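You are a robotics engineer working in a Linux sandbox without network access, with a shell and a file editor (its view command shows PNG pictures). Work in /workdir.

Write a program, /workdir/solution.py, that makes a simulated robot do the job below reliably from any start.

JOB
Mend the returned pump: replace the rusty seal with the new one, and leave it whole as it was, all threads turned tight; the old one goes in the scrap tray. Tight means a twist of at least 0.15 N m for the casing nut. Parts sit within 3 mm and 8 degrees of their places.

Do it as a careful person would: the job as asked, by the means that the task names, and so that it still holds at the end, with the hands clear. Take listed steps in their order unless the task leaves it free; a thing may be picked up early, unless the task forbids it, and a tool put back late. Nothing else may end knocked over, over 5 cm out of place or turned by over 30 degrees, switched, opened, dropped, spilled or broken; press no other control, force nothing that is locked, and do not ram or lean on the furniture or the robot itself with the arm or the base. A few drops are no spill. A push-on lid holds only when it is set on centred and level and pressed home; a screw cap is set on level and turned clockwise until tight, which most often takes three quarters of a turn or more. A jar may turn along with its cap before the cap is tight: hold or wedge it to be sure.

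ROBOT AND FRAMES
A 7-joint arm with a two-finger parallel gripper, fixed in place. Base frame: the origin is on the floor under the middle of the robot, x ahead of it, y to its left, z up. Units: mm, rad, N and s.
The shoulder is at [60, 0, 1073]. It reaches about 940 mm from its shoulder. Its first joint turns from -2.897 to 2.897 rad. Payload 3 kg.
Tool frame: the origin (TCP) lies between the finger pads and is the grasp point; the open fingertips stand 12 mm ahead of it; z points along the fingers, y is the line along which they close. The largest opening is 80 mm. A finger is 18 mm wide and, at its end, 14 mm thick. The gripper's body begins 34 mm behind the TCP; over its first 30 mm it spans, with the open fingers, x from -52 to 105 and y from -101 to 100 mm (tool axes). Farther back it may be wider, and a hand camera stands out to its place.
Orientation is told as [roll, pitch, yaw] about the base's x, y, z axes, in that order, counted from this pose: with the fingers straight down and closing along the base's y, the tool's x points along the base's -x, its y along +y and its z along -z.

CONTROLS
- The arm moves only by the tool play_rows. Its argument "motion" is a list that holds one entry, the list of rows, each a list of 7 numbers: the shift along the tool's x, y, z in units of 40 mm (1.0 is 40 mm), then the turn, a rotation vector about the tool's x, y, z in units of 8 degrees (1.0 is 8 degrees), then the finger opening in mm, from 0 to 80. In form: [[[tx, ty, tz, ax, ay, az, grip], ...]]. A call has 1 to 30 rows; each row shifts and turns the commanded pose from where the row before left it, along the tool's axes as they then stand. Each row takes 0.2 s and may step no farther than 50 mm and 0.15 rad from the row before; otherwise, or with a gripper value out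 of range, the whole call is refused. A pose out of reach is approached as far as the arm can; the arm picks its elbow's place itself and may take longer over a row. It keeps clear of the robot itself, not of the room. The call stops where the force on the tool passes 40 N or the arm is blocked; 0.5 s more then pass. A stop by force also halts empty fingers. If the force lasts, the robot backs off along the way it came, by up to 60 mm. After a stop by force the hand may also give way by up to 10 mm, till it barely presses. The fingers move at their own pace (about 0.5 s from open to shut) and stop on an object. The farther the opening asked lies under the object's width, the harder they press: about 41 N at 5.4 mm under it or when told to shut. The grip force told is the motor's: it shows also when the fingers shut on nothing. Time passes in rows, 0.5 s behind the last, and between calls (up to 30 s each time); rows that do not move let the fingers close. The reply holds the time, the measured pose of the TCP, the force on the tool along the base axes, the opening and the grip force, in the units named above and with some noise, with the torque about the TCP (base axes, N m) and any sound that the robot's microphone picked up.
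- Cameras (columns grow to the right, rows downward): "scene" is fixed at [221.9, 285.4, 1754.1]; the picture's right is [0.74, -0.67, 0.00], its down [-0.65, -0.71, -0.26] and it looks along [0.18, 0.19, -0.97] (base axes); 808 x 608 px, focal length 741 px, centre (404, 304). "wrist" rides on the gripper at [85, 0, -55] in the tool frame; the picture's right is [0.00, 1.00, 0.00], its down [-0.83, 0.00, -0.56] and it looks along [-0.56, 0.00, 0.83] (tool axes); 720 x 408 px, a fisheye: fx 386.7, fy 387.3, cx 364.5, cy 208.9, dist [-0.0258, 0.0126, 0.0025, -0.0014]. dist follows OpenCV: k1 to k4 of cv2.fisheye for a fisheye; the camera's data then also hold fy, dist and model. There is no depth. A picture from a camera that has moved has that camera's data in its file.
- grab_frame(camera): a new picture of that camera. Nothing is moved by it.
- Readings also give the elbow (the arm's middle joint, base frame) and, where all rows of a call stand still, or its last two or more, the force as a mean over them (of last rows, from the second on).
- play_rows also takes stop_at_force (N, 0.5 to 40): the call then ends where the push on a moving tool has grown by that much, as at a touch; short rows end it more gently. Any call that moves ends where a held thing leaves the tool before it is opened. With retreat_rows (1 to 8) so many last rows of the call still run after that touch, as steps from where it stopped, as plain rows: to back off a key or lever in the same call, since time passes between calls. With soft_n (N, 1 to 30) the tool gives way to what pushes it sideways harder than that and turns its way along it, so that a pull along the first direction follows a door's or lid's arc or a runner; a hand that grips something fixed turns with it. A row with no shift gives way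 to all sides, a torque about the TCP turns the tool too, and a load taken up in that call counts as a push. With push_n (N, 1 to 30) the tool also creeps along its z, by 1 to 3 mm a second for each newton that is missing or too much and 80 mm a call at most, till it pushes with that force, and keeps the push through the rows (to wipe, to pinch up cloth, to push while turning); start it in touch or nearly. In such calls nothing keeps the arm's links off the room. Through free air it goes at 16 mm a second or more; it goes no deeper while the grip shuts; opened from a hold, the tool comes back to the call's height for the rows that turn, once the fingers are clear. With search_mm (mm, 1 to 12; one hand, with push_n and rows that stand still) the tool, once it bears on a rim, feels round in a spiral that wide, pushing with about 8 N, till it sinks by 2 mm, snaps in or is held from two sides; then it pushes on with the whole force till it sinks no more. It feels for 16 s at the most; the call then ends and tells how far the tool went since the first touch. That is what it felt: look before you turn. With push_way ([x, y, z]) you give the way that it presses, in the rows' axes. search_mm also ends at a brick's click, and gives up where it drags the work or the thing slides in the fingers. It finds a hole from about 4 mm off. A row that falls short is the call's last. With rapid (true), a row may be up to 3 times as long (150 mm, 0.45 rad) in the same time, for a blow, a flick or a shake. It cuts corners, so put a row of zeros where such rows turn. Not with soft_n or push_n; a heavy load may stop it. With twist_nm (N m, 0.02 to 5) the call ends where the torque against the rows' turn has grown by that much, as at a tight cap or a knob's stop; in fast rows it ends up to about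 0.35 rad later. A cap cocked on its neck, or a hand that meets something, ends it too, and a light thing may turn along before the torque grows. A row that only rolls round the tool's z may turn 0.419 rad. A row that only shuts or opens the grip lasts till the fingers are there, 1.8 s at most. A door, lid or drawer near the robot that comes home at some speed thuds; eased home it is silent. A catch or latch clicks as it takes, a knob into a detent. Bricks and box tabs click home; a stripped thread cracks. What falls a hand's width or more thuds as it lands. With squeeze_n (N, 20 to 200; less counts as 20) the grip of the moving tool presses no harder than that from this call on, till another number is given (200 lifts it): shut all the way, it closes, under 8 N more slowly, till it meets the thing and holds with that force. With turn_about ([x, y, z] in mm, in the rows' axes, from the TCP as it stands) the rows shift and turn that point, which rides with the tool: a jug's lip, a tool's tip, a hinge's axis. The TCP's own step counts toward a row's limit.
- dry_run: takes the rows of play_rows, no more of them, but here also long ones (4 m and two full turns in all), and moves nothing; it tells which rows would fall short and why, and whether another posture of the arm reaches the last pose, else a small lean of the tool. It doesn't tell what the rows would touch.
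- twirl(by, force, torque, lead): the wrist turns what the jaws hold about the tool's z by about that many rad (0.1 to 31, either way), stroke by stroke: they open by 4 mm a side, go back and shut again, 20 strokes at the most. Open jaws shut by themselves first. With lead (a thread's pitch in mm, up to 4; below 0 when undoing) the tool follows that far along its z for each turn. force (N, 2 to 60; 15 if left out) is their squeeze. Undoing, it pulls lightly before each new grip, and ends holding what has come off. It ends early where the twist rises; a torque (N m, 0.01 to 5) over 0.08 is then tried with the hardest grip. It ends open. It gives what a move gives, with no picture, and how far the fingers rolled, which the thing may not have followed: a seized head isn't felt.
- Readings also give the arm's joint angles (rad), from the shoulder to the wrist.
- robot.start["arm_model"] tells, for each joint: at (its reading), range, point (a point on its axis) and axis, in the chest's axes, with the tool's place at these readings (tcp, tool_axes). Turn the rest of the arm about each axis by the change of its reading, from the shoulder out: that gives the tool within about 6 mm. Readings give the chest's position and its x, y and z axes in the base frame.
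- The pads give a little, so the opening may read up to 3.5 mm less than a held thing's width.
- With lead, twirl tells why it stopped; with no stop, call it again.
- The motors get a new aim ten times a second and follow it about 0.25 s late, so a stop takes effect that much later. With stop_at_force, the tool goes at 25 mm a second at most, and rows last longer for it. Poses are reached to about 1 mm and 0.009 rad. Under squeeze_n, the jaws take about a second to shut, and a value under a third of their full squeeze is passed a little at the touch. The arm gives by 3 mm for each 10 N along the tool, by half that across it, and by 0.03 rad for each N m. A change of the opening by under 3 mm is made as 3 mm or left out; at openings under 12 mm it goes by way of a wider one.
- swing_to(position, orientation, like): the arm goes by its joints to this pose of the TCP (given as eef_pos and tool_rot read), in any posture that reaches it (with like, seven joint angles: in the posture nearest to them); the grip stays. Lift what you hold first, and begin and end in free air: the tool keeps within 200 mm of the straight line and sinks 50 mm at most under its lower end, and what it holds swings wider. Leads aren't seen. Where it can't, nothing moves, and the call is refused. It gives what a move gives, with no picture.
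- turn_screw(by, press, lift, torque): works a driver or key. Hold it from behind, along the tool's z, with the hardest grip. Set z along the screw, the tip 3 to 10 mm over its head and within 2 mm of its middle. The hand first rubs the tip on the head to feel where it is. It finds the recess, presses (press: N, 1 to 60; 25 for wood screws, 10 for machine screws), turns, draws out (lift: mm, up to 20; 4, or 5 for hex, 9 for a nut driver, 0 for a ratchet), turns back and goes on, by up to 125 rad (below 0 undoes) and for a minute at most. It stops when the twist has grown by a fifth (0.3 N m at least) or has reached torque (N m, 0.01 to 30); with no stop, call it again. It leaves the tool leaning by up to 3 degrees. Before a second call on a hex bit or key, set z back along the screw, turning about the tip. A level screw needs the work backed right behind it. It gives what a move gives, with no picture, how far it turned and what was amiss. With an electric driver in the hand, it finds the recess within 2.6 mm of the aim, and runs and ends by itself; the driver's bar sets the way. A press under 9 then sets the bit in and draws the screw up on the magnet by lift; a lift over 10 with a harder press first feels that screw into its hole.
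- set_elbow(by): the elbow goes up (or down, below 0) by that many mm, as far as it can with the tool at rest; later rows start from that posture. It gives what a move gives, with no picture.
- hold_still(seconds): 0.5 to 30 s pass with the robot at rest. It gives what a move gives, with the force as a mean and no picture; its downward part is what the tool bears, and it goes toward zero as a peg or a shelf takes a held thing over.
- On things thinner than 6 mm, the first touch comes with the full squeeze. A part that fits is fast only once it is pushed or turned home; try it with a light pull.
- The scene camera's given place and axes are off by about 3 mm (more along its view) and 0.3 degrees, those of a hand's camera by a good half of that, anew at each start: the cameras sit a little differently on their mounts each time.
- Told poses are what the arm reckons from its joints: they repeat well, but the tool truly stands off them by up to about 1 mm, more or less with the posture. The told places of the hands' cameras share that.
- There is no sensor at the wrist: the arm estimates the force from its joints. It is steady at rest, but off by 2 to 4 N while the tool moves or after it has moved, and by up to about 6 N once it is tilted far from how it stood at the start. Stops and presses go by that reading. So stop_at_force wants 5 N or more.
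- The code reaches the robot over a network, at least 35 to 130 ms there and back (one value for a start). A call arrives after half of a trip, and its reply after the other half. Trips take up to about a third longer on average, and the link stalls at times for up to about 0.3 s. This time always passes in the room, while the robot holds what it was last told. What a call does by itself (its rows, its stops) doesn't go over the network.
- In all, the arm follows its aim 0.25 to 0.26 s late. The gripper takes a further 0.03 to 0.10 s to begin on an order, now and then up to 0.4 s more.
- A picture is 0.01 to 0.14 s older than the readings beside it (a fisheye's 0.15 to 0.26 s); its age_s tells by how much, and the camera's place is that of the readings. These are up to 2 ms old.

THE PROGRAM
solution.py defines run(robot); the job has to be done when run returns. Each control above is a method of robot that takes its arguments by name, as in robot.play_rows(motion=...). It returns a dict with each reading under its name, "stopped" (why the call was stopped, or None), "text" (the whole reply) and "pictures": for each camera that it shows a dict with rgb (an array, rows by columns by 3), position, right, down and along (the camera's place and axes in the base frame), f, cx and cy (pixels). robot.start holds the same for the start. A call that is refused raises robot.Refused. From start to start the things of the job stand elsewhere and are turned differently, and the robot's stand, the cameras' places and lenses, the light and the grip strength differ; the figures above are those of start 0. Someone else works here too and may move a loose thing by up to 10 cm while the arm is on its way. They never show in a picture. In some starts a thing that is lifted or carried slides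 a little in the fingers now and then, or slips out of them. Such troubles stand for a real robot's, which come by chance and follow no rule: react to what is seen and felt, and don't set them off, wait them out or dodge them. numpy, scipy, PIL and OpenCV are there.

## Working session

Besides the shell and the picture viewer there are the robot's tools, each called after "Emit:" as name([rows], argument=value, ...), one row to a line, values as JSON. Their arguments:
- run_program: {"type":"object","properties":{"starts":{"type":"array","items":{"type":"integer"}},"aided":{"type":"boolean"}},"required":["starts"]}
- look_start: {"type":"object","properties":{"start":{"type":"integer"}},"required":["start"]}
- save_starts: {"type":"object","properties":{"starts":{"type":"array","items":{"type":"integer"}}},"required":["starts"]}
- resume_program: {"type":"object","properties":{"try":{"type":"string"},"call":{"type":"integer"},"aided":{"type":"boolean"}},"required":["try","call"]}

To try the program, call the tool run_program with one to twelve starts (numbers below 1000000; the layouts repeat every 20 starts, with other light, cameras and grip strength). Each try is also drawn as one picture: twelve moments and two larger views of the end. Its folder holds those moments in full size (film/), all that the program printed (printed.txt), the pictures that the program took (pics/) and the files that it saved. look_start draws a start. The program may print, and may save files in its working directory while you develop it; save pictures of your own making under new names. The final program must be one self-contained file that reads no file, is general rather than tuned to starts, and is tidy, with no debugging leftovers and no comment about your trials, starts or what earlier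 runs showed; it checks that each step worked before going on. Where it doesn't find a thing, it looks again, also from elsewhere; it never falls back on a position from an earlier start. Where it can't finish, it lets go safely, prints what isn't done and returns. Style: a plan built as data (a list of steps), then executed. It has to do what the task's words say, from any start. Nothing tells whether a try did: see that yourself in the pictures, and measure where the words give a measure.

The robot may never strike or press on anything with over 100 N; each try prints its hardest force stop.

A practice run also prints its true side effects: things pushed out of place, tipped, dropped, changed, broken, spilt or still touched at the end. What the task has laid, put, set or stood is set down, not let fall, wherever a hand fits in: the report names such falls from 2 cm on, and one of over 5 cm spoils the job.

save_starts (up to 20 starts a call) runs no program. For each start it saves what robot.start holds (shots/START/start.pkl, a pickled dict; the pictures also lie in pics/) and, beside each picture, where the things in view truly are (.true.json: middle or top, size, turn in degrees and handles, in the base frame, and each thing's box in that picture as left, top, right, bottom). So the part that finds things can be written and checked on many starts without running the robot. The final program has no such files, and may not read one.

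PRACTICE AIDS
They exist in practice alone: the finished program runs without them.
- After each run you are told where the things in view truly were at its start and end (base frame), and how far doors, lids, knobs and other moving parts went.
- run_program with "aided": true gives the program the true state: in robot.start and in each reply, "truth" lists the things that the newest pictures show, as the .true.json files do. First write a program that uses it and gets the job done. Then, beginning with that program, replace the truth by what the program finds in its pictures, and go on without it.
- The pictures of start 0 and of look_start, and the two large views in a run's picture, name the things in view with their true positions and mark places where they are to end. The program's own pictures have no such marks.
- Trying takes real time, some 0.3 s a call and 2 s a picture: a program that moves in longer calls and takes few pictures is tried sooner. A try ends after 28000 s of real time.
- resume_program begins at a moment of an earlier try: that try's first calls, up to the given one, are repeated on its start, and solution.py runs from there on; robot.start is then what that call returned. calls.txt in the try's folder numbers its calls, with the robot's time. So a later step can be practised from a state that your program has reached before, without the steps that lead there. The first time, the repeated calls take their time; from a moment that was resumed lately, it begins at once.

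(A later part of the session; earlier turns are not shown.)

View /workdir/dev/o.png

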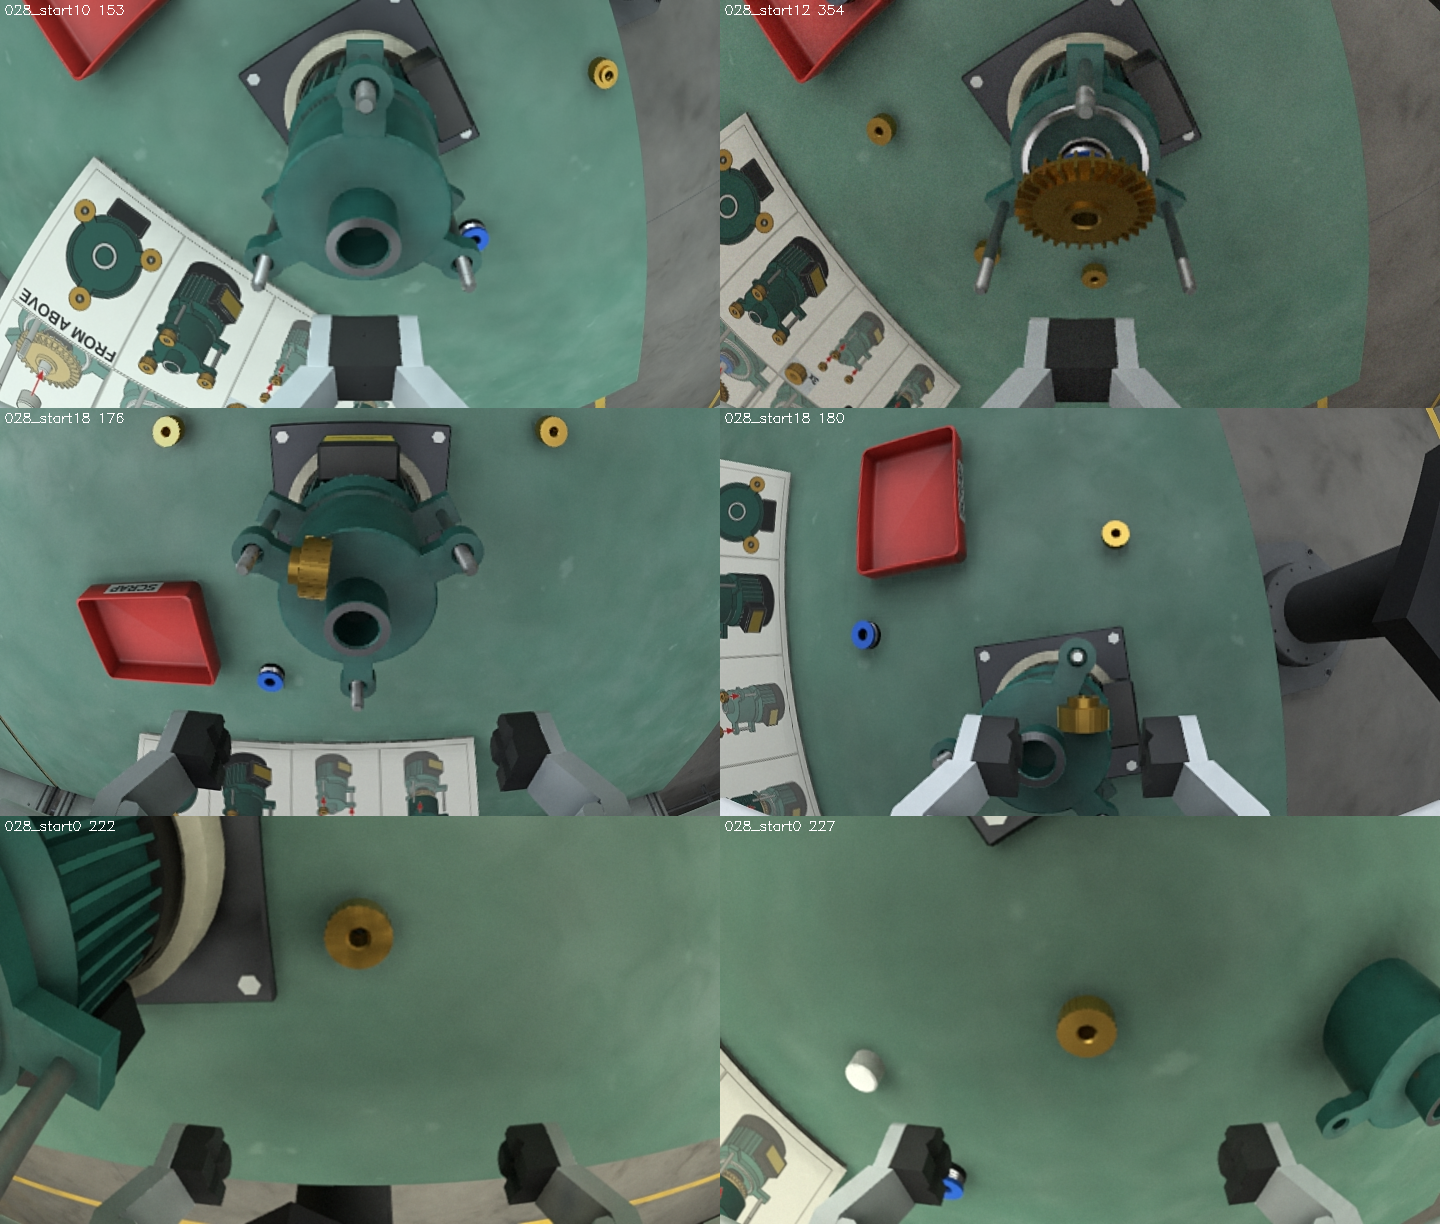

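```bash
cd /workdir/dev; wc -l src/*; cat src/a_head.py src/b_vision.py
```

```text
  101 src/a_head.py
  282 src/b_vision.py
  135 src/c_models.py
  181 src/d_map.py
  127 src/e_arm.py
  229 src/f_look.py
  124 src/g_handle.py
  255 src/h_job.py
   39 src/i_plan.py
 1473 total
"""Replace the rusty shaft seal of the returned pump and close the pump up again.

The pump, the parts and the tray are found by colour and then measured by fitting
their outlines to pictures from the hand's camera. Lengths are in mm, angles in rad.
"""
from copy import copy
from dataclasses import dataclass, field, replace
from functools import cached_property
from itertools import combinations, product

import cv2
import numpy as np
from scipy import ndimage
from scipy.spatial.transform import Rotation

X, Y, UP = np.eye(3)
FINGERS_DOWN = np.diag([-1.0, 1.0, -1.0])
BENCH = 740.0
SHOULDER = np.array([60.0, 0.0, 1073.0])


class Trouble(Exception):
    """A step did not work out."""


class Dropped(Trouble):
    """The part in the hand has left the fingers."""


# ----------------------------------------------------------------- geometry

def turn(vector):
    return Rotation.from_rotvec(vector).as_matrix()


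def turn_of(matrix):
    return Rotation.from_matrix(matrix).as_rotvec()


def spin(yaw):
    return turn(UP * yaw)


def heading(yaw):
    return np.array([np.cos(yaw), np.sin(yaw), 0.0])


def bearing(vector):
    return float(np.arctan2(vector[1], vector[0]))


def nearest_angle(angle, near, period=2 * np.pi):
    return angle + period * round((near - angle) / period)


def at_height(point, z):
    return np.array([point[0], point[1], z], float)


def apart(a, b):
    """The level distance between two points."""
    return float(np.hypot(a[0] - b[0], a[1] - b[1]))


def swing_between(a, b):
    """The shortest turn that takes the unit vector a to the unit vector b."""
    axis = np.cross(a, b)
    sine = np.linalg.norm(axis)
    if sine < 1e-9:
        return np.eye(3) if a @ b > 0 else turn([np.pi, 0.0, 0.0])
    return turn(axis / sine * np.arctan2(sine, a @ b))


@dataclass
class Pose:
    p: np.ndarray
    R: np.ndarray = field(default_factory=lambda: np.eye(3))

    def __matmul__(self, other):
        return Pose(self.p + self.R @ other.p, self.R @ other.R)

    def inverse(self):
        return Pose(-self.R.T @ self.p, self.R.T)

    def carry(self, points):
        return np.asarray(points, float) @ self.R.T + self.p

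    def shifted(self, by):
        return Pose(self.p + by, self.R)

    @property
    def axis(self):
        return self.R[:, 2]

    @property
    def yaw(self):
        return bearing(self.R[:, 0])

    @property
    def tilt(self):
        return float(np.arccos(np.clip(self.axis[2], -1.0, 1.0)))

# ------------------------------------------------------------------ cameras

class Shot:
    """A picture and the camera that took it; mount corrects the camera's told place."""

    def __init__(self, picture, mount=np.zeros(6), hand=None, opening=80.0):
        self.picture, self.hand, self.opening = picture, hand, opening
        self.in_front, self.blur = [], 0.7
        self.rgb = cv2.GaussianBlur(np.asarray(picture["rgb"], np.float32), (0, 0), self.blur)
        self.focal = np.array([picture["f"], picture.get("fy", picture["f"])])
        self.centre = np.array([picture["cx"], picture["cy"]])
        self.bend = picture["dist"] if picture.get("model") == "fisheye" else None
        self.remount(mount)

    def remount(self, mount):
        axes = np.array([self.picture[name] for name in ("right", "down", "along")], float)
        self.origin = np.asarray(self.picture["position"], float) + mount[:3] @ axes
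        self.axes = turn(mount[3:]) @ axes

    def softened(self, blur):
        """The same picture with broad edges, for a coarse search."""
        soft = copy(self)
        soft.rgb, soft.blur = cv2.GaussianBlur(self.rgb, (0, 0), blur), blur
        return soft

    def bent(self, angle):
        return angle * np.polyval([*self.bend[::-1], 1.0], angle ** 2)

    def project(self, points):
        seen = (np.asarray(points, float) - self.origin) @ self.axes.T
        if self.bend is None:
            scale = 1.0 / np.maximum(seen[..., 2], 1e-3)
        else:
            off_axis = np.hypot(seen[..., 0], seen[..., 1]) + 1e-9
            scale = self.bent(np.minimum(np.arctan2(off_axis, seen[..., 2]), 1.5)) / off_axis
        return seen[..., :2] * scale[..., None] * self.focal + self.centre

    def on_level(self, pixel, z):
        """The point at height z that shows at this pixel."""
        flat = (np.asarray(pixel, float) - self.centre) / self.focal
        depth = 1.0
        if self.bend is not None:
            radius = angle = np.linalg.norm(flat) + 1e-9
            for _ in range(8):
                angle += radius - self.bent(angle)
            depth = radius / np.tan(angle)
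        ray = np.array([*flat, depth]) @ self.axes
        return self.origin + ray * (z - self.origin[2]) / min(ray[2], -1e-3)

    def colours(self, pixels):
        pixels = pixels.astype(np.float32)
        return cv2.remap(self.rgb, pixels[..., 0], pixels[..., 1], cv2.INTER_LINEAR,
                         borderMode=cv2.BORDER_REPLICATE)

    def gains(self, pixels):
        """How much more an edge counts at these pixels for lying in the shade."""
        return np.clip(100.0 / (self.colours(pixels).mean(axis=-1) + 20.0), 1.0, 2.0)

    def shows(self, points, margin=3):
        """Which points lie inside the picture and not behind a finger or a model in front."""
        pixels = self.project(points)
        size = np.array(self.rgb.shape[1::-1])
        shown = np.all((pixels > margin) & (pixels < size - 1 - margin), axis=-1)
        if self.hand is not None:
            into_hand = self.hand.inverse()
            eye, ends = into_hand.carry(self.origin), into_hand.carry(points)
            half = self.opening / 2
            for side in (1.0, -1.0):
                flip = np.array([1.0, side, 1.0])
                shown &= ~crosses_box(eye * flip, ends * flip, (-10, half - 1, -9), (10, half + 15, 13))
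                shown &= ~crosses_box(eye * flip, ends * flip, (-11, half + 5, -40), (11, half + 30, -4))
        for model, pose in self.in_front:
            shown &= ~hidden(model, pose.inverse().carry(self.origin), pose.inverse().carry(points))
        return shown

    @cached_property
    def masks(self):
        """Where the picture shows each colour, judged against the green of the bench."""
        rgb = cv2.GaussianBlur(self.rgb, (0, 0), 0.8) + 6.0
        red, blue, light = np.log(rgb[..., 0] / rgb[..., 1]), np.log(rgb[..., 2] / rgb[..., 1]), rgb.mean(axis=2)
        green = (red < 0) & (blue < 0.1) & (red + blue < -0.15) & (light > 45)
        if green.sum() < 100:
            raise Trouble("the picture does not show the bench")
        red, blue = red - np.median(red[green]), blue - np.median(blue[green])
        light = light / np.median(light[green])
        grey = (red > 0.05) & (red < 0.5) & (blue > 0.0) & (blue < 0.45) & (red + blue > 0.22)
        glaring = (rgb[..., 0] > 240) & (rgb[..., 1] - rgb[..., 2] > 45)
        bench = (abs(red) < 0.13) & (abs(blue) < 0.11) & (light > 0.5) & (light < 1.7)
        return {"bench": bench,
                "other": ~bench,
                "red": (red > 0.6) & (blue > -0.12),
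                "brass": (red > 0.12) & (blue < -0.14) | glaring,
                "blue": (blue > 0.35) & (red < 0.0),
                "grey": grey,
                "white": grey & (light > 1.15)}

    def blobs(self, colour, z, least, most):
        """Middles, at height z, of the patches of a colour whose area in mm^2 lies in a range.
        Drawings, which have paper around them, are left out."""
        mask = ndimage.binary_fill_holes(ndimage.binary_opening(self.masks[colour]))
        _, _, stats, middles = cv2.connectedComponentsWithStats(mask.astype(np.uint8))
        found = []
        for stat, middle in zip(stats[1:], middles[1:]):
            point = self.on_level(middle, z)
            size = np.linalg.norm(point - self.origin) / self.focal[0]
            if least < stat[cv2.CC_STAT_AREA] * size ** 2 < most and self.shows(point):
                low, high = np.maximum(middle - 50 / size, 0).astype(int), (middle + 50 / size).astype(int) + 1
                if self.masks["white"][low[1]:high[1], low[0]:high[0]].mean() < 0.4:
                    found.append(point)
        return found

    def sample(self, mask, points):
        pixels = self.project(points).astype(np.float32)
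        return cv2.remap(mask.astype(np.uint8), pixels[..., 0], pixels[..., 1], cv2.INTER_NEAREST) > 0


def crosses_box(eye, ends, low, high):
    way = ends - eye + 1e-9
    first, second = (np.array(low) - eye) / way, (np.array(high) - eye) / way
    enter, leave = np.minimum(first, second).max(axis=-1), np.maximum(first, second).min(axis=-1)
    return (enter < leave) & (enter < 1) & (leave > 0)


# ----------------------------------------------------------- outline fitting

ANY = (0.0, 0.0, 0.0)
MOUNT_PLAY = (2.0, 2.0, 2.0, 0.004, 0.004, 0.004)


@dataclass(frozen=True)
class Drum:
    """An upright cylinder of a model. Its top rim, sides and bottom rim each show as a
    step in a mix of red, green and blue (inside minus outside), as any step, or not at all.
    Of a blunt rim only the far half shows."""
    radius: float
    foot: float
    top: float
    rim: tuple = None
    sides: tuple = None
    base: tuple = None
    x: float = 0.0
    y: float = 0.0
    blunt: bool = False


def outline(model, eye):
    """The edges of a model that show from eye: points, tangents, outward ways and colour mixes."""
    edges = []
    for drum in model:
        middle = np.array([drum.x, drum.y, 0.0])
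        angles = np.linspace(0, 2 * np.pi, int(np.clip(5 * drum.radius, 20, 100)), endpoint=False)
        out = np.stack([np.cos(angles), np.sin(angles), 0 * angles], axis=1)
        far = out @ (eye - middle) < drum.radius
        for z, mix, ways in ((drum.top, drum.rim, out[far] if drum.blunt and eye[2] > drum.top else out),
                             (drum.foot, drum.base, out)):
            if mix is not None:
                edges.append((middle + drum.radius * ways + z * UP, np.cross(UP, ways), ways, mix))
        if drum.sides is not None and apart(eye, middle) > drum.radius:
            heights = np.arange(drum.foot + 0.7, drum.top - 0.3, 1.3)[:, None]
            for side in (1, -1):
                way = heading(bearing(eye - middle) + side * np.arccos(drum.radius / apart(eye, middle)))
                edges.append((middle + drum.radius * way + heights * UP, UP, way, drum.sides))
    points, tangents, outs, mixes = (
        np.concatenate([np.broadcast_to(edge[k], edge[0].shape) for edge in edges]) for k in range(4))
    shown = ~hidden(model, eye, points)
    return points[shown], tangents[shown], outs[shown], mixes[shown]


def hidden(model, eye, points):
    """Which points a drum of the model hides from eye."""
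    shape, points = np.shape(points)[:-1], np.reshape(points, (-1, 3))
    way = eye - points + 1e-9
    level = np.sum(way[:, :2] ** 2, axis=1)
    behind = np.zeros(len(points), bool)
    for drum in model:
        if drum.top - drum.foot < 0.5:
            continue
        offset = points[:, :2] - (drum.x, drum.y)
        nearest = -np.sum(offset * way[:, :2], axis=1) / level
        square = nearest ** 2 - (np.sum(offset ** 2, axis=1) - (drum.radius - 0.1) ** 2) / level
        half = np.sqrt(np.maximum(square, 0.0))
        first, second = (drum.foot + 0.1 - points[:, 2]) / way[:, 2], (drum.top - 0.1 - points[:, 2]) / way[:, 2]
        enter = np.maximum.reduce([nearest - half, np.minimum(first, second), 0 * half])
        behind |= enter < np.minimum(nearest + half, np.maximum(first, second))
    return behind.reshape(shape)


class Outline:
    """A model's edges as they fall in one picture."""

    def __init__(self, shot, model, pose):
        edges = outline(model, pose.inverse().carry(shot.origin))
        shown = shot.shows(pose.carry(edges[0]))
        self.shot = shot
        self.points, tangents, outs, self.mixes = (column[shown] for column in edges)
        self.pixels = self.pixels_at(pose)
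        along = shot.project(pose.carry(self.points + 0.1 * tangents)) - self.pixels
        outward = shot.project(pose.carry(self.points + 0.1 * outs)) - self.pixels
        normals = along[:, ::-1] * (1, -1) / (np.linalg.norm(along, axis=1, keepdims=True) + 1e-12)
        self.normals = normals * np.sign(np.sum(normals * outward, axis=1, keepdims=True))
        self.gains = shot.gains(self.pixels[:, None]) if len(self.points) else 1.0

    def pixels_at(self, pose):
        return self.shot.project(pose.carry(self.points))

    def steps(self, pixels):
        """How well the picture shows each edge at these pixels (edges by places by 2)."""
        half = self.shot.blur * self.normals[:, None]
        step = self.shot.colours(pixels - half) - self.shot.colours(pixels + half)
        mixed = np.maximum(np.einsum("nkc,nc->nk", step, self.mixes), 0.0)
        return self.gains * np.where(self.mixes.any(axis=1)[:, None], mixed, 0.6 * np.linalg.norm(step, axis=2))

    def seek(self, reach):
        """For each edge, how far out it truly lies, in pixels, and a weight for that finding."""
        offsets = np.arange(-reach - 1, reach + 1.01, 0.5)
        steps = self.steps(self.pixels[:, None] + offsets[:, None] * self.normals[:, None])
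        peaks = (steps[:, 1:-1] >= steps[:, :-2]) & (steps[:, 1:-1] > steps[:, 2:])
        liking = peaks * steps[:, 1:-1] * np.exp(-0.5 * (offsets[1:-1] / reach) ** 2)
        rows, best = np.arange(len(steps)), liking.argmax(axis=1) + 1
        before, peak, after = (steps[rows, best + k] for k in (-1, 0, 1))
        fine = 0.25 * (after - before) / np.maximum(2 * peak - before - after, 1e-6)
        weights = peaks.any(axis=1) * peak ** 2 / (peak ** 2 + 7.0 ** 2)
        return offsets[best] + np.clip(fine, -0.25, 0.25), weights


def best_placed(shots, model, pose, others):
    """Of some poses close to pose, the one whose outline the pictures support best, and that support."""
    places, frames = np.array([other.p for other in others]), np.array([other.R for other in others])
    support = np.zeros(len(others))
    for shot in shots:
        line = Outline(shot, model, pose)
        if len(line.points):
            steps = line.steps(shot.project(np.einsum("kij,nj->nki", frames, line.points) + places))
            support += np.sum(steps / (steps + 12.0) - 0.3, axis=0)
    return others[int(support.argmax())], float(support.max())


def slid_about(pose, first, second, reach, step):
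    """Poses on a grid around pose, spanned by two unit vectors."""
    offsets = np.arange(-reach, reach + step / 2, step)
    return [pose.shifted(a * first + b * second) for a in offsets for b in offsets if np.hypot(a, b) <= reach]


def fit(shots, model, pose, play, axes=np.eye(3), mount=None, reaches=(4, 3, 2, 1.5, 1.5, 1.5)):
    """Refine pose until the model's outline lies on the edges of the pictures.

    play gives the likely error of three shifts and three turns along axes (0 holds one fixed).
    A given mount is refined in place as well. Returns the pose and the share of edges met.
    """
    play = np.array([*play, *(MOUNT_PLAY if mount is not None else ())], float)
    free = np.flatnonzero(play)
    first_mount = None if mount is None else mount.copy()

    def posed(amounts):
        change = np.zeros(len(play))
        change[free] = amounts * play[free]
        if mount is not None:
            mount[:] = first_mount + change[6:]
            for shot in shots:
                shot.remount(mount)
        return Pose(pose.p + axes @ change[:3], turn(axes @ change[3:6]) @ pose.R)

    amounts, met = np.zeros(len(free)), 0.0
    for reach in reaches:
        lines = [line for line in (Outline(shot, model, posed(amounts)) for shot in shots) if len(line.points)]
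        if sum(len(line.points) for line in lines) < 15:
            return posed(0 * amounts), 0.0
        misses, weights = (np.concatenate(column) for column in zip(*(line.seek(reach) for line in lines)))
        slopes = []
        for nudge in np.eye(len(free)):
            nudged = posed(amounts + 1e-3 * nudge)
            slopes.append(np.concatenate(
                [np.sum((line.pixels_at(nudged) - line.pixels) * line.normals, axis=1) / 1e-3 for line in lines]))
        slopes, step = np.array(slopes).T, np.zeros(len(free))
        for tolerance in (reach, reach / 2, reach / 3):
            trust = weights / (1 + ((misses - slopes @ step) / tolerance) ** 2)
            step = np.linalg.solve(slopes.T @ (trust[:, None] * slopes) + np.eye(len(free)),
                                   slopes.T @ (trust * misses) - amounts)
        amounts = amounts + step
        met = float(np.mean(weights * (np.abs(misses - slopes @ step) < 1.0)))
    return posed(amounts), met
```

```bash
cd /workdir/dev; cat src/c_models.py src/d_map.py
```

```text
# ------------------------------------------------------------------- models

BRASS, BLUE, METAL, LIGHT = (0.7, 0.0, -0.7), (-0.4, -0.4, 0.8), (1.0, -0.7, 0.2), (0.35, 0.35, 0.35)
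NOT_GREEN = (0.9, -1.1, 0.2)
STUD_CIRCLE, STUD_TIP, SHAFT_TIP = 48.0, 151.0, 124.0
STUD_WAYS = [heading(k * 2 * np.pi / 3) for k in range(3)]
PLATE_SIZE, PLATE_TOP = (124.0, 124.0), 6.0
COVER_EARS = 38.0
UPRIGHT, LYING, UPSIDE_DOWN = (0.0, 0.0), (np.pi / 2, np.pi / 3), (np.pi, 0.0)


def hole(radius, z, mix, **place):
    return Drum(radius, z, z, tuple(-value for value in mix), **place)


def raised(model, z, x=0.0, y=0.0):
    return [replace(drum, foot=drum.foot + z, top=drum.top + z, x=drum.x + x, y=drum.y + y) for drum in model]


def at_studs(model, z=0.0):
    return [drum for way in STUD_WAYS for drum in raised(model, z, *(STUD_CIRCLE * way[:2]))]


@dataclass(frozen=True)
class Kind:
    """A sort of part. Heights count from its foot."""
    model: list
    colours: tuple          # the masks in which it is spotted
    area: tuple             # the least and most that it covers there, in mm^2
    seat: float             # the height of its foot over the bench when it is fitted
    holds: tuple            # heights and widths at which the pads can take it, the usual one first
    steady: float           # the tilt from which it still falls back on its foot
    rests: tuple = (UPRIGHT, LYING, UPSIDE_DOWN)

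    @cached_property
    def points(self):
        return np.array([(drum.x, drum.y, z) + drum.radius * heading(angle) for drum in self.model
                         for z in (drum.foot, drum.top) for angle in np.arange(24) * np.pi / 12])

    @property
    def height(self):
        return self.points[:, 2].max()

    @property
    def radius(self):
        return np.linalg.norm(self.points[:, :2], axis=1).max()

    @property
    def grip(self):
        return self.holds[0][0] + PAD

    @property
    def width(self):
        return self.holds[0][1]

    def resting(self, frame, spot):
        """The pose, turned as frame is, with the middle over a spot and the lowest point level with it."""
        middle = frame[:, 2] * self.height / 2
        return Pose(spot - at_height(middle, (self.points @ frame[2]).min()), frame)


def seal(top, bore):
    return [Drum(12.3, 0, 4, None, ANY, ANY), Drum(11.0, 4, 10.5), Drum(12.5, 10.7, 14, top, top, top, blunt=True),
            hole(bore, 14, top), hole(bore, 0, ANY)]


PAD = 8.0
NUT = Kind([Drum(7.0, 0, 3.5, None, None, ANY), Drum(11.1, 3.5, 13.8, BRASS, BRASS, BRASS),
            hole(3.6, 13.8, BRASS), hole(3.6, 0, BRASS)],
           ("brass",), (100, 800), seat=136, holds=((6, 22), (9, 22)), steady=0.45)
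COVER = Kind([Drum(34.0, 0, 45.6, ANY, ANY, ANY), Drum(12.8, 46, 64.2, METAL), hole(9.0, 64.2, METAL),
              hole(31.0, 0, ANY), *at_studs([Drum(9.0, COVER_EARS, 46, ANY, ANY, ANY), hole(4.0, 46, LIGHT)])],
             ("other", "grey"), (300, 12000), seat=90, holds=((53, 26), (57, 26), (26, 68), (18, 68)), steady=0.45,
             rests=(UPRIGHT, LYING, UPSIDE_DOWN, (2.43, np.pi / 3), *product((2.68,), (-0.7, 0.0, 0.7))))
CLIP = Kind([Drum(8.9, 0, 11.3, ANY, ANY, ANY, blunt=True), hole(5.0, 0, LIGHT)],
            ("grey", "other"), (100, 700), seat=116, holds=((5.5, 18),), steady=0.6)
IMPELLER = Kind([Drum(27.9, 3.8, 4.8, BRASS, None, BRASS), Drum(21.0, 0, 8.3, ANY, None, ANY),
                 Drum(8.2, 8.3, 10.6, ANY), hole(5.4, 10.6, LIGHT), hole(5.4, 0, LIGHT)],
                ("brass",), (400, 3400), seat=105, holds=((5.5, 56),), steady=1.33)
OLD_SEAL = Kind(seal(ANY, 5.9), ("other", "grey"), (150, 1000), seat=91, holds=((10.5, 25), (7, 25)), steady=0.7)
NEW_SEAL = Kind(seal(BLUE, 5.2), ("blue", "other"), (40, 1000), seat=91, holds=((5.5, 25), (7, 25)), steady=0.7)
STUD = [Drum(3.0, 137, STUD_TIP - 0.8, NOT_GREEN, NOT_GREEN, blunt=True)]
BODY = [Drum(37.0, 10, 90), Drum(30.1, 90, 93.3, METAL), hole(26.9, 93.6, METAL),
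        Drum(4.8, 90, SHAFT_TIP - 2, None, ANY), *at_studs([Drum(2.9, 85, 137, None, ANY), *STUD])]
MOUNTING = [Drum(49.0, 0, 24), Drum(39.0, 0, 86), *at_studs([Drum(10.0, 80, 90), Drum(5.0, 90, STUD_TIP)])]
PUMP_BULK = [Drum(36.0, 5, 136), *at_studs([Drum(9.0, 83, 150)])]


@dataclass
class Part:
    """A part and what is known of it. place is pump, hand, loose or lost.
    In the hand its pose counts from the hand's."""
    name: str
    kind: Kind
    place: str = "pump"
    stud: int = None
    pose: Pose = None

    @property
    def middle(self):
        return self.pose.carry(self.kind.height / 2 * UP)

    def seat(self, pump):
        beside = 0.0 if self.stud is None else STUD_CIRCLE * STUD_WAYS[self.stud]
        return pump @ Pose(beside + self.kind.seat * UP)


def pumps_in(shot):
    """Poses at which three brass patches stand as the casing nuts do, the best first."""
    nuts = shot.blobs("brass", BENCH + NUT.seat + 10, *NUT.area)
    found = []
    for three in combinations(nuts, 3):
        miss = max(abs(apart(a, b) - STUD_CIRCLE * np.sqrt(3)) for a, b in combinations(three, 2))
        middle = np.mean(three, axis=0)
        around = np.array([[at_height(middle, BENCH) + 125 * heading(angle) for angle in np.arange(0, 6.2, 0.2)]])
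        if miss < 12 and 250 < apart(middle, SHOULDER) < 850 and shot.sample(shot.masks["bench"], around).mean() > 0.3:
            yaw = np.angle(sum(np.exp(3j * bearing(nut - middle)) for nut in three)) / 3
            found.append((miss, Pose(at_height(middle, BENCH), spin(yaw))))
    return [pose for _, pose in sorted(found, key=lambda entry: entry[0])]


TRAY_SIZE, TRAY_FLOOR, TRAY_RIM = (130.0, 100.0), 4.0, 28.0


def tray_in(shot):
    """The pose of the red tray, if the picture shows the whole of it."""
    contours, _ = cv2.findContours(shot.masks["red"].astype(np.uint8), cv2.RETR_EXTERNAL, cv2.CHAIN_APPROX_NONE)
    for contour in sorted(contours, key=cv2.contourArea, reverse=True)[:3]:
        rim = np.array([shot.on_level(pixel, BENCH + 0.7 * TRAY_RIM)[:2] for pixel in cv2.convexHull(contour)[:, 0]])
        middle, sides, degrees = cv2.minAreaRect(rim.astype(np.float32))
        if np.all(np.abs(np.sort(sides)[::-1] - TRAY_SIZE - 5) < 20):
            return Pose(at_height(middle, BENCH), spin(np.radians(degrees + 90 * (sides[0] < sides[1]))))
    return None


# ---------------------------------------------------------- room for the hand

WRIST_MIDDLE, WRIST_EASY = -0.8, 2.4
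YAWS = np.arange(24) * np.pi / 12
PICK_TILTS = (0.0, -0.2, 0.2, -0.35, 0.35, -0.5, 0.55, -0.6, 0.7, 0.85, 1.0)
LEANING, ON_ITS_SIDE = 0.2, 80.0
EYE, SIGHT = np.array([85.0, 0.0, -55.0]), np.array([-0.56, 0.0, 0.83])


def hand_pose(point, yaw, tilt=0.0):
    """The hand with its fingers down; a positive tilt raises the camera's side."""
    return Pose(np.asarray(point, float), spin(yaw) @ FINGERS_DOWN @ turn(tilt * Y))


def hand_yaw(pose):
    return bearing(pose.R[:, 1]) - np.pi / 2


def wrist_strain(point, yaw):
    """How far the last joint stands from the middle of its range with the hand at this yaw."""
    return abs(nearest_angle(bearing(point - SHOULDER) - yaw - WRIST_MIDDLE, 0.0))


def within_reach(hand):
    wrist = hand.p - 210 * hand.axis
    return (np.linalg.norm(wrist - SHOULDER) < 755 and apart(wrist, SHOULDER) > 230
            and hand.axis @ heading(bearing(hand.p - SHOULDER)) > -0.6
            and wrist_strain(hand.p, hand_yaw(hand)) < WRIST_EASY)


def viewing(point, yaw, height):
    """A hand pose at a height from which the camera looks at a point as steeply as the arm's reach allows."""
    for pull_in, tilt in product(np.arange(0, 400, 25), (0.55, 0.35, 0.15, 0.0)):
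        frame = hand_pose(point, yaw, tilt).R
        eye, sight = frame @ EYE, frame @ SIGHT
        inward = heading(bearing(point - SHOULDER)) * np.sign(500 - apart(point, SHOULDER))
        hand = Pose(point + pull_in * inward - eye + sight * (height + eye[2] - point[2]) / sight[2], frame)
        if within_reach(hand):
            return hand
    raise Trouble("the arm cannot look at that place")


def box_points(x, y, z):
    return list(product(*(np.linspace(low, high, int((high - low) / 12) + 2) for low, high in (x, y)), z))


HAND_BODY = np.array(box_points((-17, 17), (-101, 101), (-34,)) + box_points((-31, 31), (-103, 103), (-50, -100))
                     + box_points((-52, -29), (-45, 45), (-44, -82)) + box_points((30, 105), (-25, 25), (-48, -82))
                     + box_points((-50, 95), (-50, 50), (-105, -170)))
FINGER = np.array(box_points((-9, 9), (0, 14), (12,)) + box_points((-11, 11), (0, 28), (-12,)))


def opening_for(width):
    return min(width + 12.0, 80.0)


def hand_points(opening):
    finger = FINGER + opening / 2 * Y
    return np.concatenate([HAND_BODY, finger, finger * (1, -1, 1)])


def hand_floor(hand):
    """The highest floor that the hand stays clear of."""
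    return min(hand.carry(HAND_BODY)[:, 2].min() - 4.0, hand.carry(FINGER)[:, 2].min() - 1.4)


def fouls(hand, opening, points):
    """Whether the open hand would touch any of these points on its way down."""
    x, y, z = np.concatenate([hand.shifted(lift * UP).inverse().carry(points) for lift in range(0, 50, 10)]).T
    return bool(np.any((z < -31) & (abs(x) < 35) | (abs(x) < 12) & (abs(y) > opening / 2 - 2) & (z < 14)))


def landings(kind, held):
    """Ways to put down a held part so that it comes to rest upright, or else on its side, the best first.

    Each is a cost, the hand's pose at yaw 0 over a floor at the origin, and how far the part then has to fall.
    """
    options = []
    for tilt in np.arange(-14, 28) * 0.05:
        hand = hand_pose(np.zeros(3), 0.0, tilt)
        pose = hand @ held
        rest = hand.shifted(kind.resting(pose.R, np.zeros(3)).p - pose.p)
        fall = max(-hand_floor(rest), 0.0)
        cost = 15 * pose.tilt if pose.tilt < kind.steady else ON_ITS_SIDE + 150 * abs(pose.tilt - np.pi / 2)
        options.append((cost + 5 * fall, rest.shifted(fall * UP), fall))
    return sorted(options, key=lambda option: option[0])


def grasps(kind, pose, first_yaw=0.0):
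    """Ways to take a part that rests on a level floor, each a cost, the hand's pose and the width gripped.
    An upright part is best taken with the least lean, any other so that it can be turned upright."""
    points, upright, flat = pose.carry(kind.points), pose.tilt < LEANING, np.sin(pose.tilt) < LEANING
    yaws = first_yaw + YAWS if flat else bearing(pose.axis) + np.array([0.0, np.pi])
    options = []
    for (height, width), tilt, extra in product(kind.holds[:1] if upright else kind.holds, PICK_TILTS, (0.0, 3.5)):
        for index, yaw in enumerate(yaws):
            hand = hand_pose(pose.carry(height * UP), yaw, tilt)
            hand = hand.shifted(-PAD * hand.axis)
            lift = max(points[:, 2].min() - hand_floor(hand), 0.0) + extra
            hand = hand.shifted(lift * UP)
            if lift < 9 and not fouls(hand, opening_for(width), points):
                if upright:
                    cost = 150 * abs(tilt) + (12 * (index % 8 > 0) if kind is COVER else 0.05 * index)
                elif index == 0 or not flat or kind is COVER:
                    cost = landings(kind, hand.inverse() @ pose)[0][0]
                options.append((cost + 2 * lift, hand, width))
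    return sorted(options, key=lambda option: option[0])


class BenchMap:
    """Where the bench around the pump is bare, on a grid."""
    CELL, SPAN = 4.0, 480.0

    def __init__(self, middle):
        offsets = np.arange(-self.SPAN, self.SPAN, self.CELL)
        self.points = at_height(middle, BENCH) + np.stack(
            [*np.meshgrid(offsets, offsets, indexing="ij"), np.zeros((len(offsets),) * 2)], axis=-1)
        self.bare = self.distances(middle) < 105

    def add(self, shot):
        count, labels, stats, _ = cv2.connectedComponentsWithStats(shot.masks["bench"].astype(np.uint8))
        wide = (stats[:, cv2.CC_STAT_AREA] > 0.03 * labels.size) & (np.arange(count) > 0)
        self.bare |= shot.sample(wide[labels], self.points) & shot.shows(self.points)

    def cells(self, points):
        index = np.rint((np.asarray(points)[..., :2] - self.points[0, 0, :2]) / self.CELL).astype(int)
        return tuple(np.moveaxis(np.clip(index, 0, len(self.bare) - 1), -1, 0))

    def distances(self, point):
        return np.linalg.norm(self.points[..., :2] - point[:2], axis=-1)

    def inside(self, pose, size):
        return over(pose, size, self.points)


def over(pose, size, points):
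    """Which points lie over a rectangle of this size."""
    return np.all(np.abs(pose.inverse().carry(points)[..., :2]) < np.array(size) / 2, axis=-1)


class Room:
    """The heights of what stands on the bench, and the room that this leaves.
    Whatever is neither bare bench nor known is taken to rise steeply from its edge."""

    def __init__(self, bench, pump, pump_model, tray, parts):
        self.bench, self.floor = bench, pump.p[2]
        patches, _ = ndimage.label(~ndimage.binary_closing(bench.bare, iterations=2))
        foreign = (patches > 0) & (np.bincount(patches.ravel())[patches] * bench.CELL ** 2 > 1200)
        self.from_edge = ndimage.distance_transform_edt(~foreign) * bench.CELL
        heights = 12.0 * foreign + 2.0 * bench.CELL * ndimage.distance_transform_edt(foreign)
        terminal_box = pump @ Pose(-46.0 * X)
        walls = bench.inside(tray, TRAY_SIZE) & ~bench.inside(tray, np.subtract(TRAY_SIZE, 10))
        areas = [(bench.inside(pump, PLATE_SIZE), PLATE_TOP), (bench.inside(terminal_box, (22, 46)), 72.0),
                 (walls, TRAY_RIM)]
        for drum in pump_model + MOUNTING:
            areas.append((bench.distances(pump.carry((drum.x, drum.y, 0))) < drum.radius + 1, drum.top))
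        for part in parts:
            points = part.pose.carry(part.kind.points)
            extent = np.linalg.norm((points - part.middle)[:, :2], axis=1).max()
            areas.append((bench.distances(part.middle) < extent + 1, points[:, 2].max() - self.floor + 1))
        for area, height in areas:
            heights[area] = np.maximum(heights[area], height)
        self.levels = np.unique([*np.arange(0.0, 280.0, 8.0), *(height for _, height in areas)])
        self.heights, self.gaps = heights, {}

    def gaps_at(self, layer):
        if layer not in self.gaps:
            cells = ndimage.distance_transform_edt(self.heights <= self.levels[layer])
            self.gaps[layer] = (cells - 0.5) * self.bench.CELL
        return self.gaps[layer]

    def gap_of_hand(self, hand, opening):
        """The least level distance from the hand to anything that reaches up to it."""
        if not within_reach(hand):
            return -1.0
        points = hand.carry(hand_points(opening))
        layers = np.maximum(np.searchsorted(self.levels, points[:, 2] - self.floor - 1.0) - 1, 0)
        rows, columns = self.bench.cells(points)
        return min(self.gaps_at(layer)[rows, columns][layers == layer].min() for layer in set(layers))
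```

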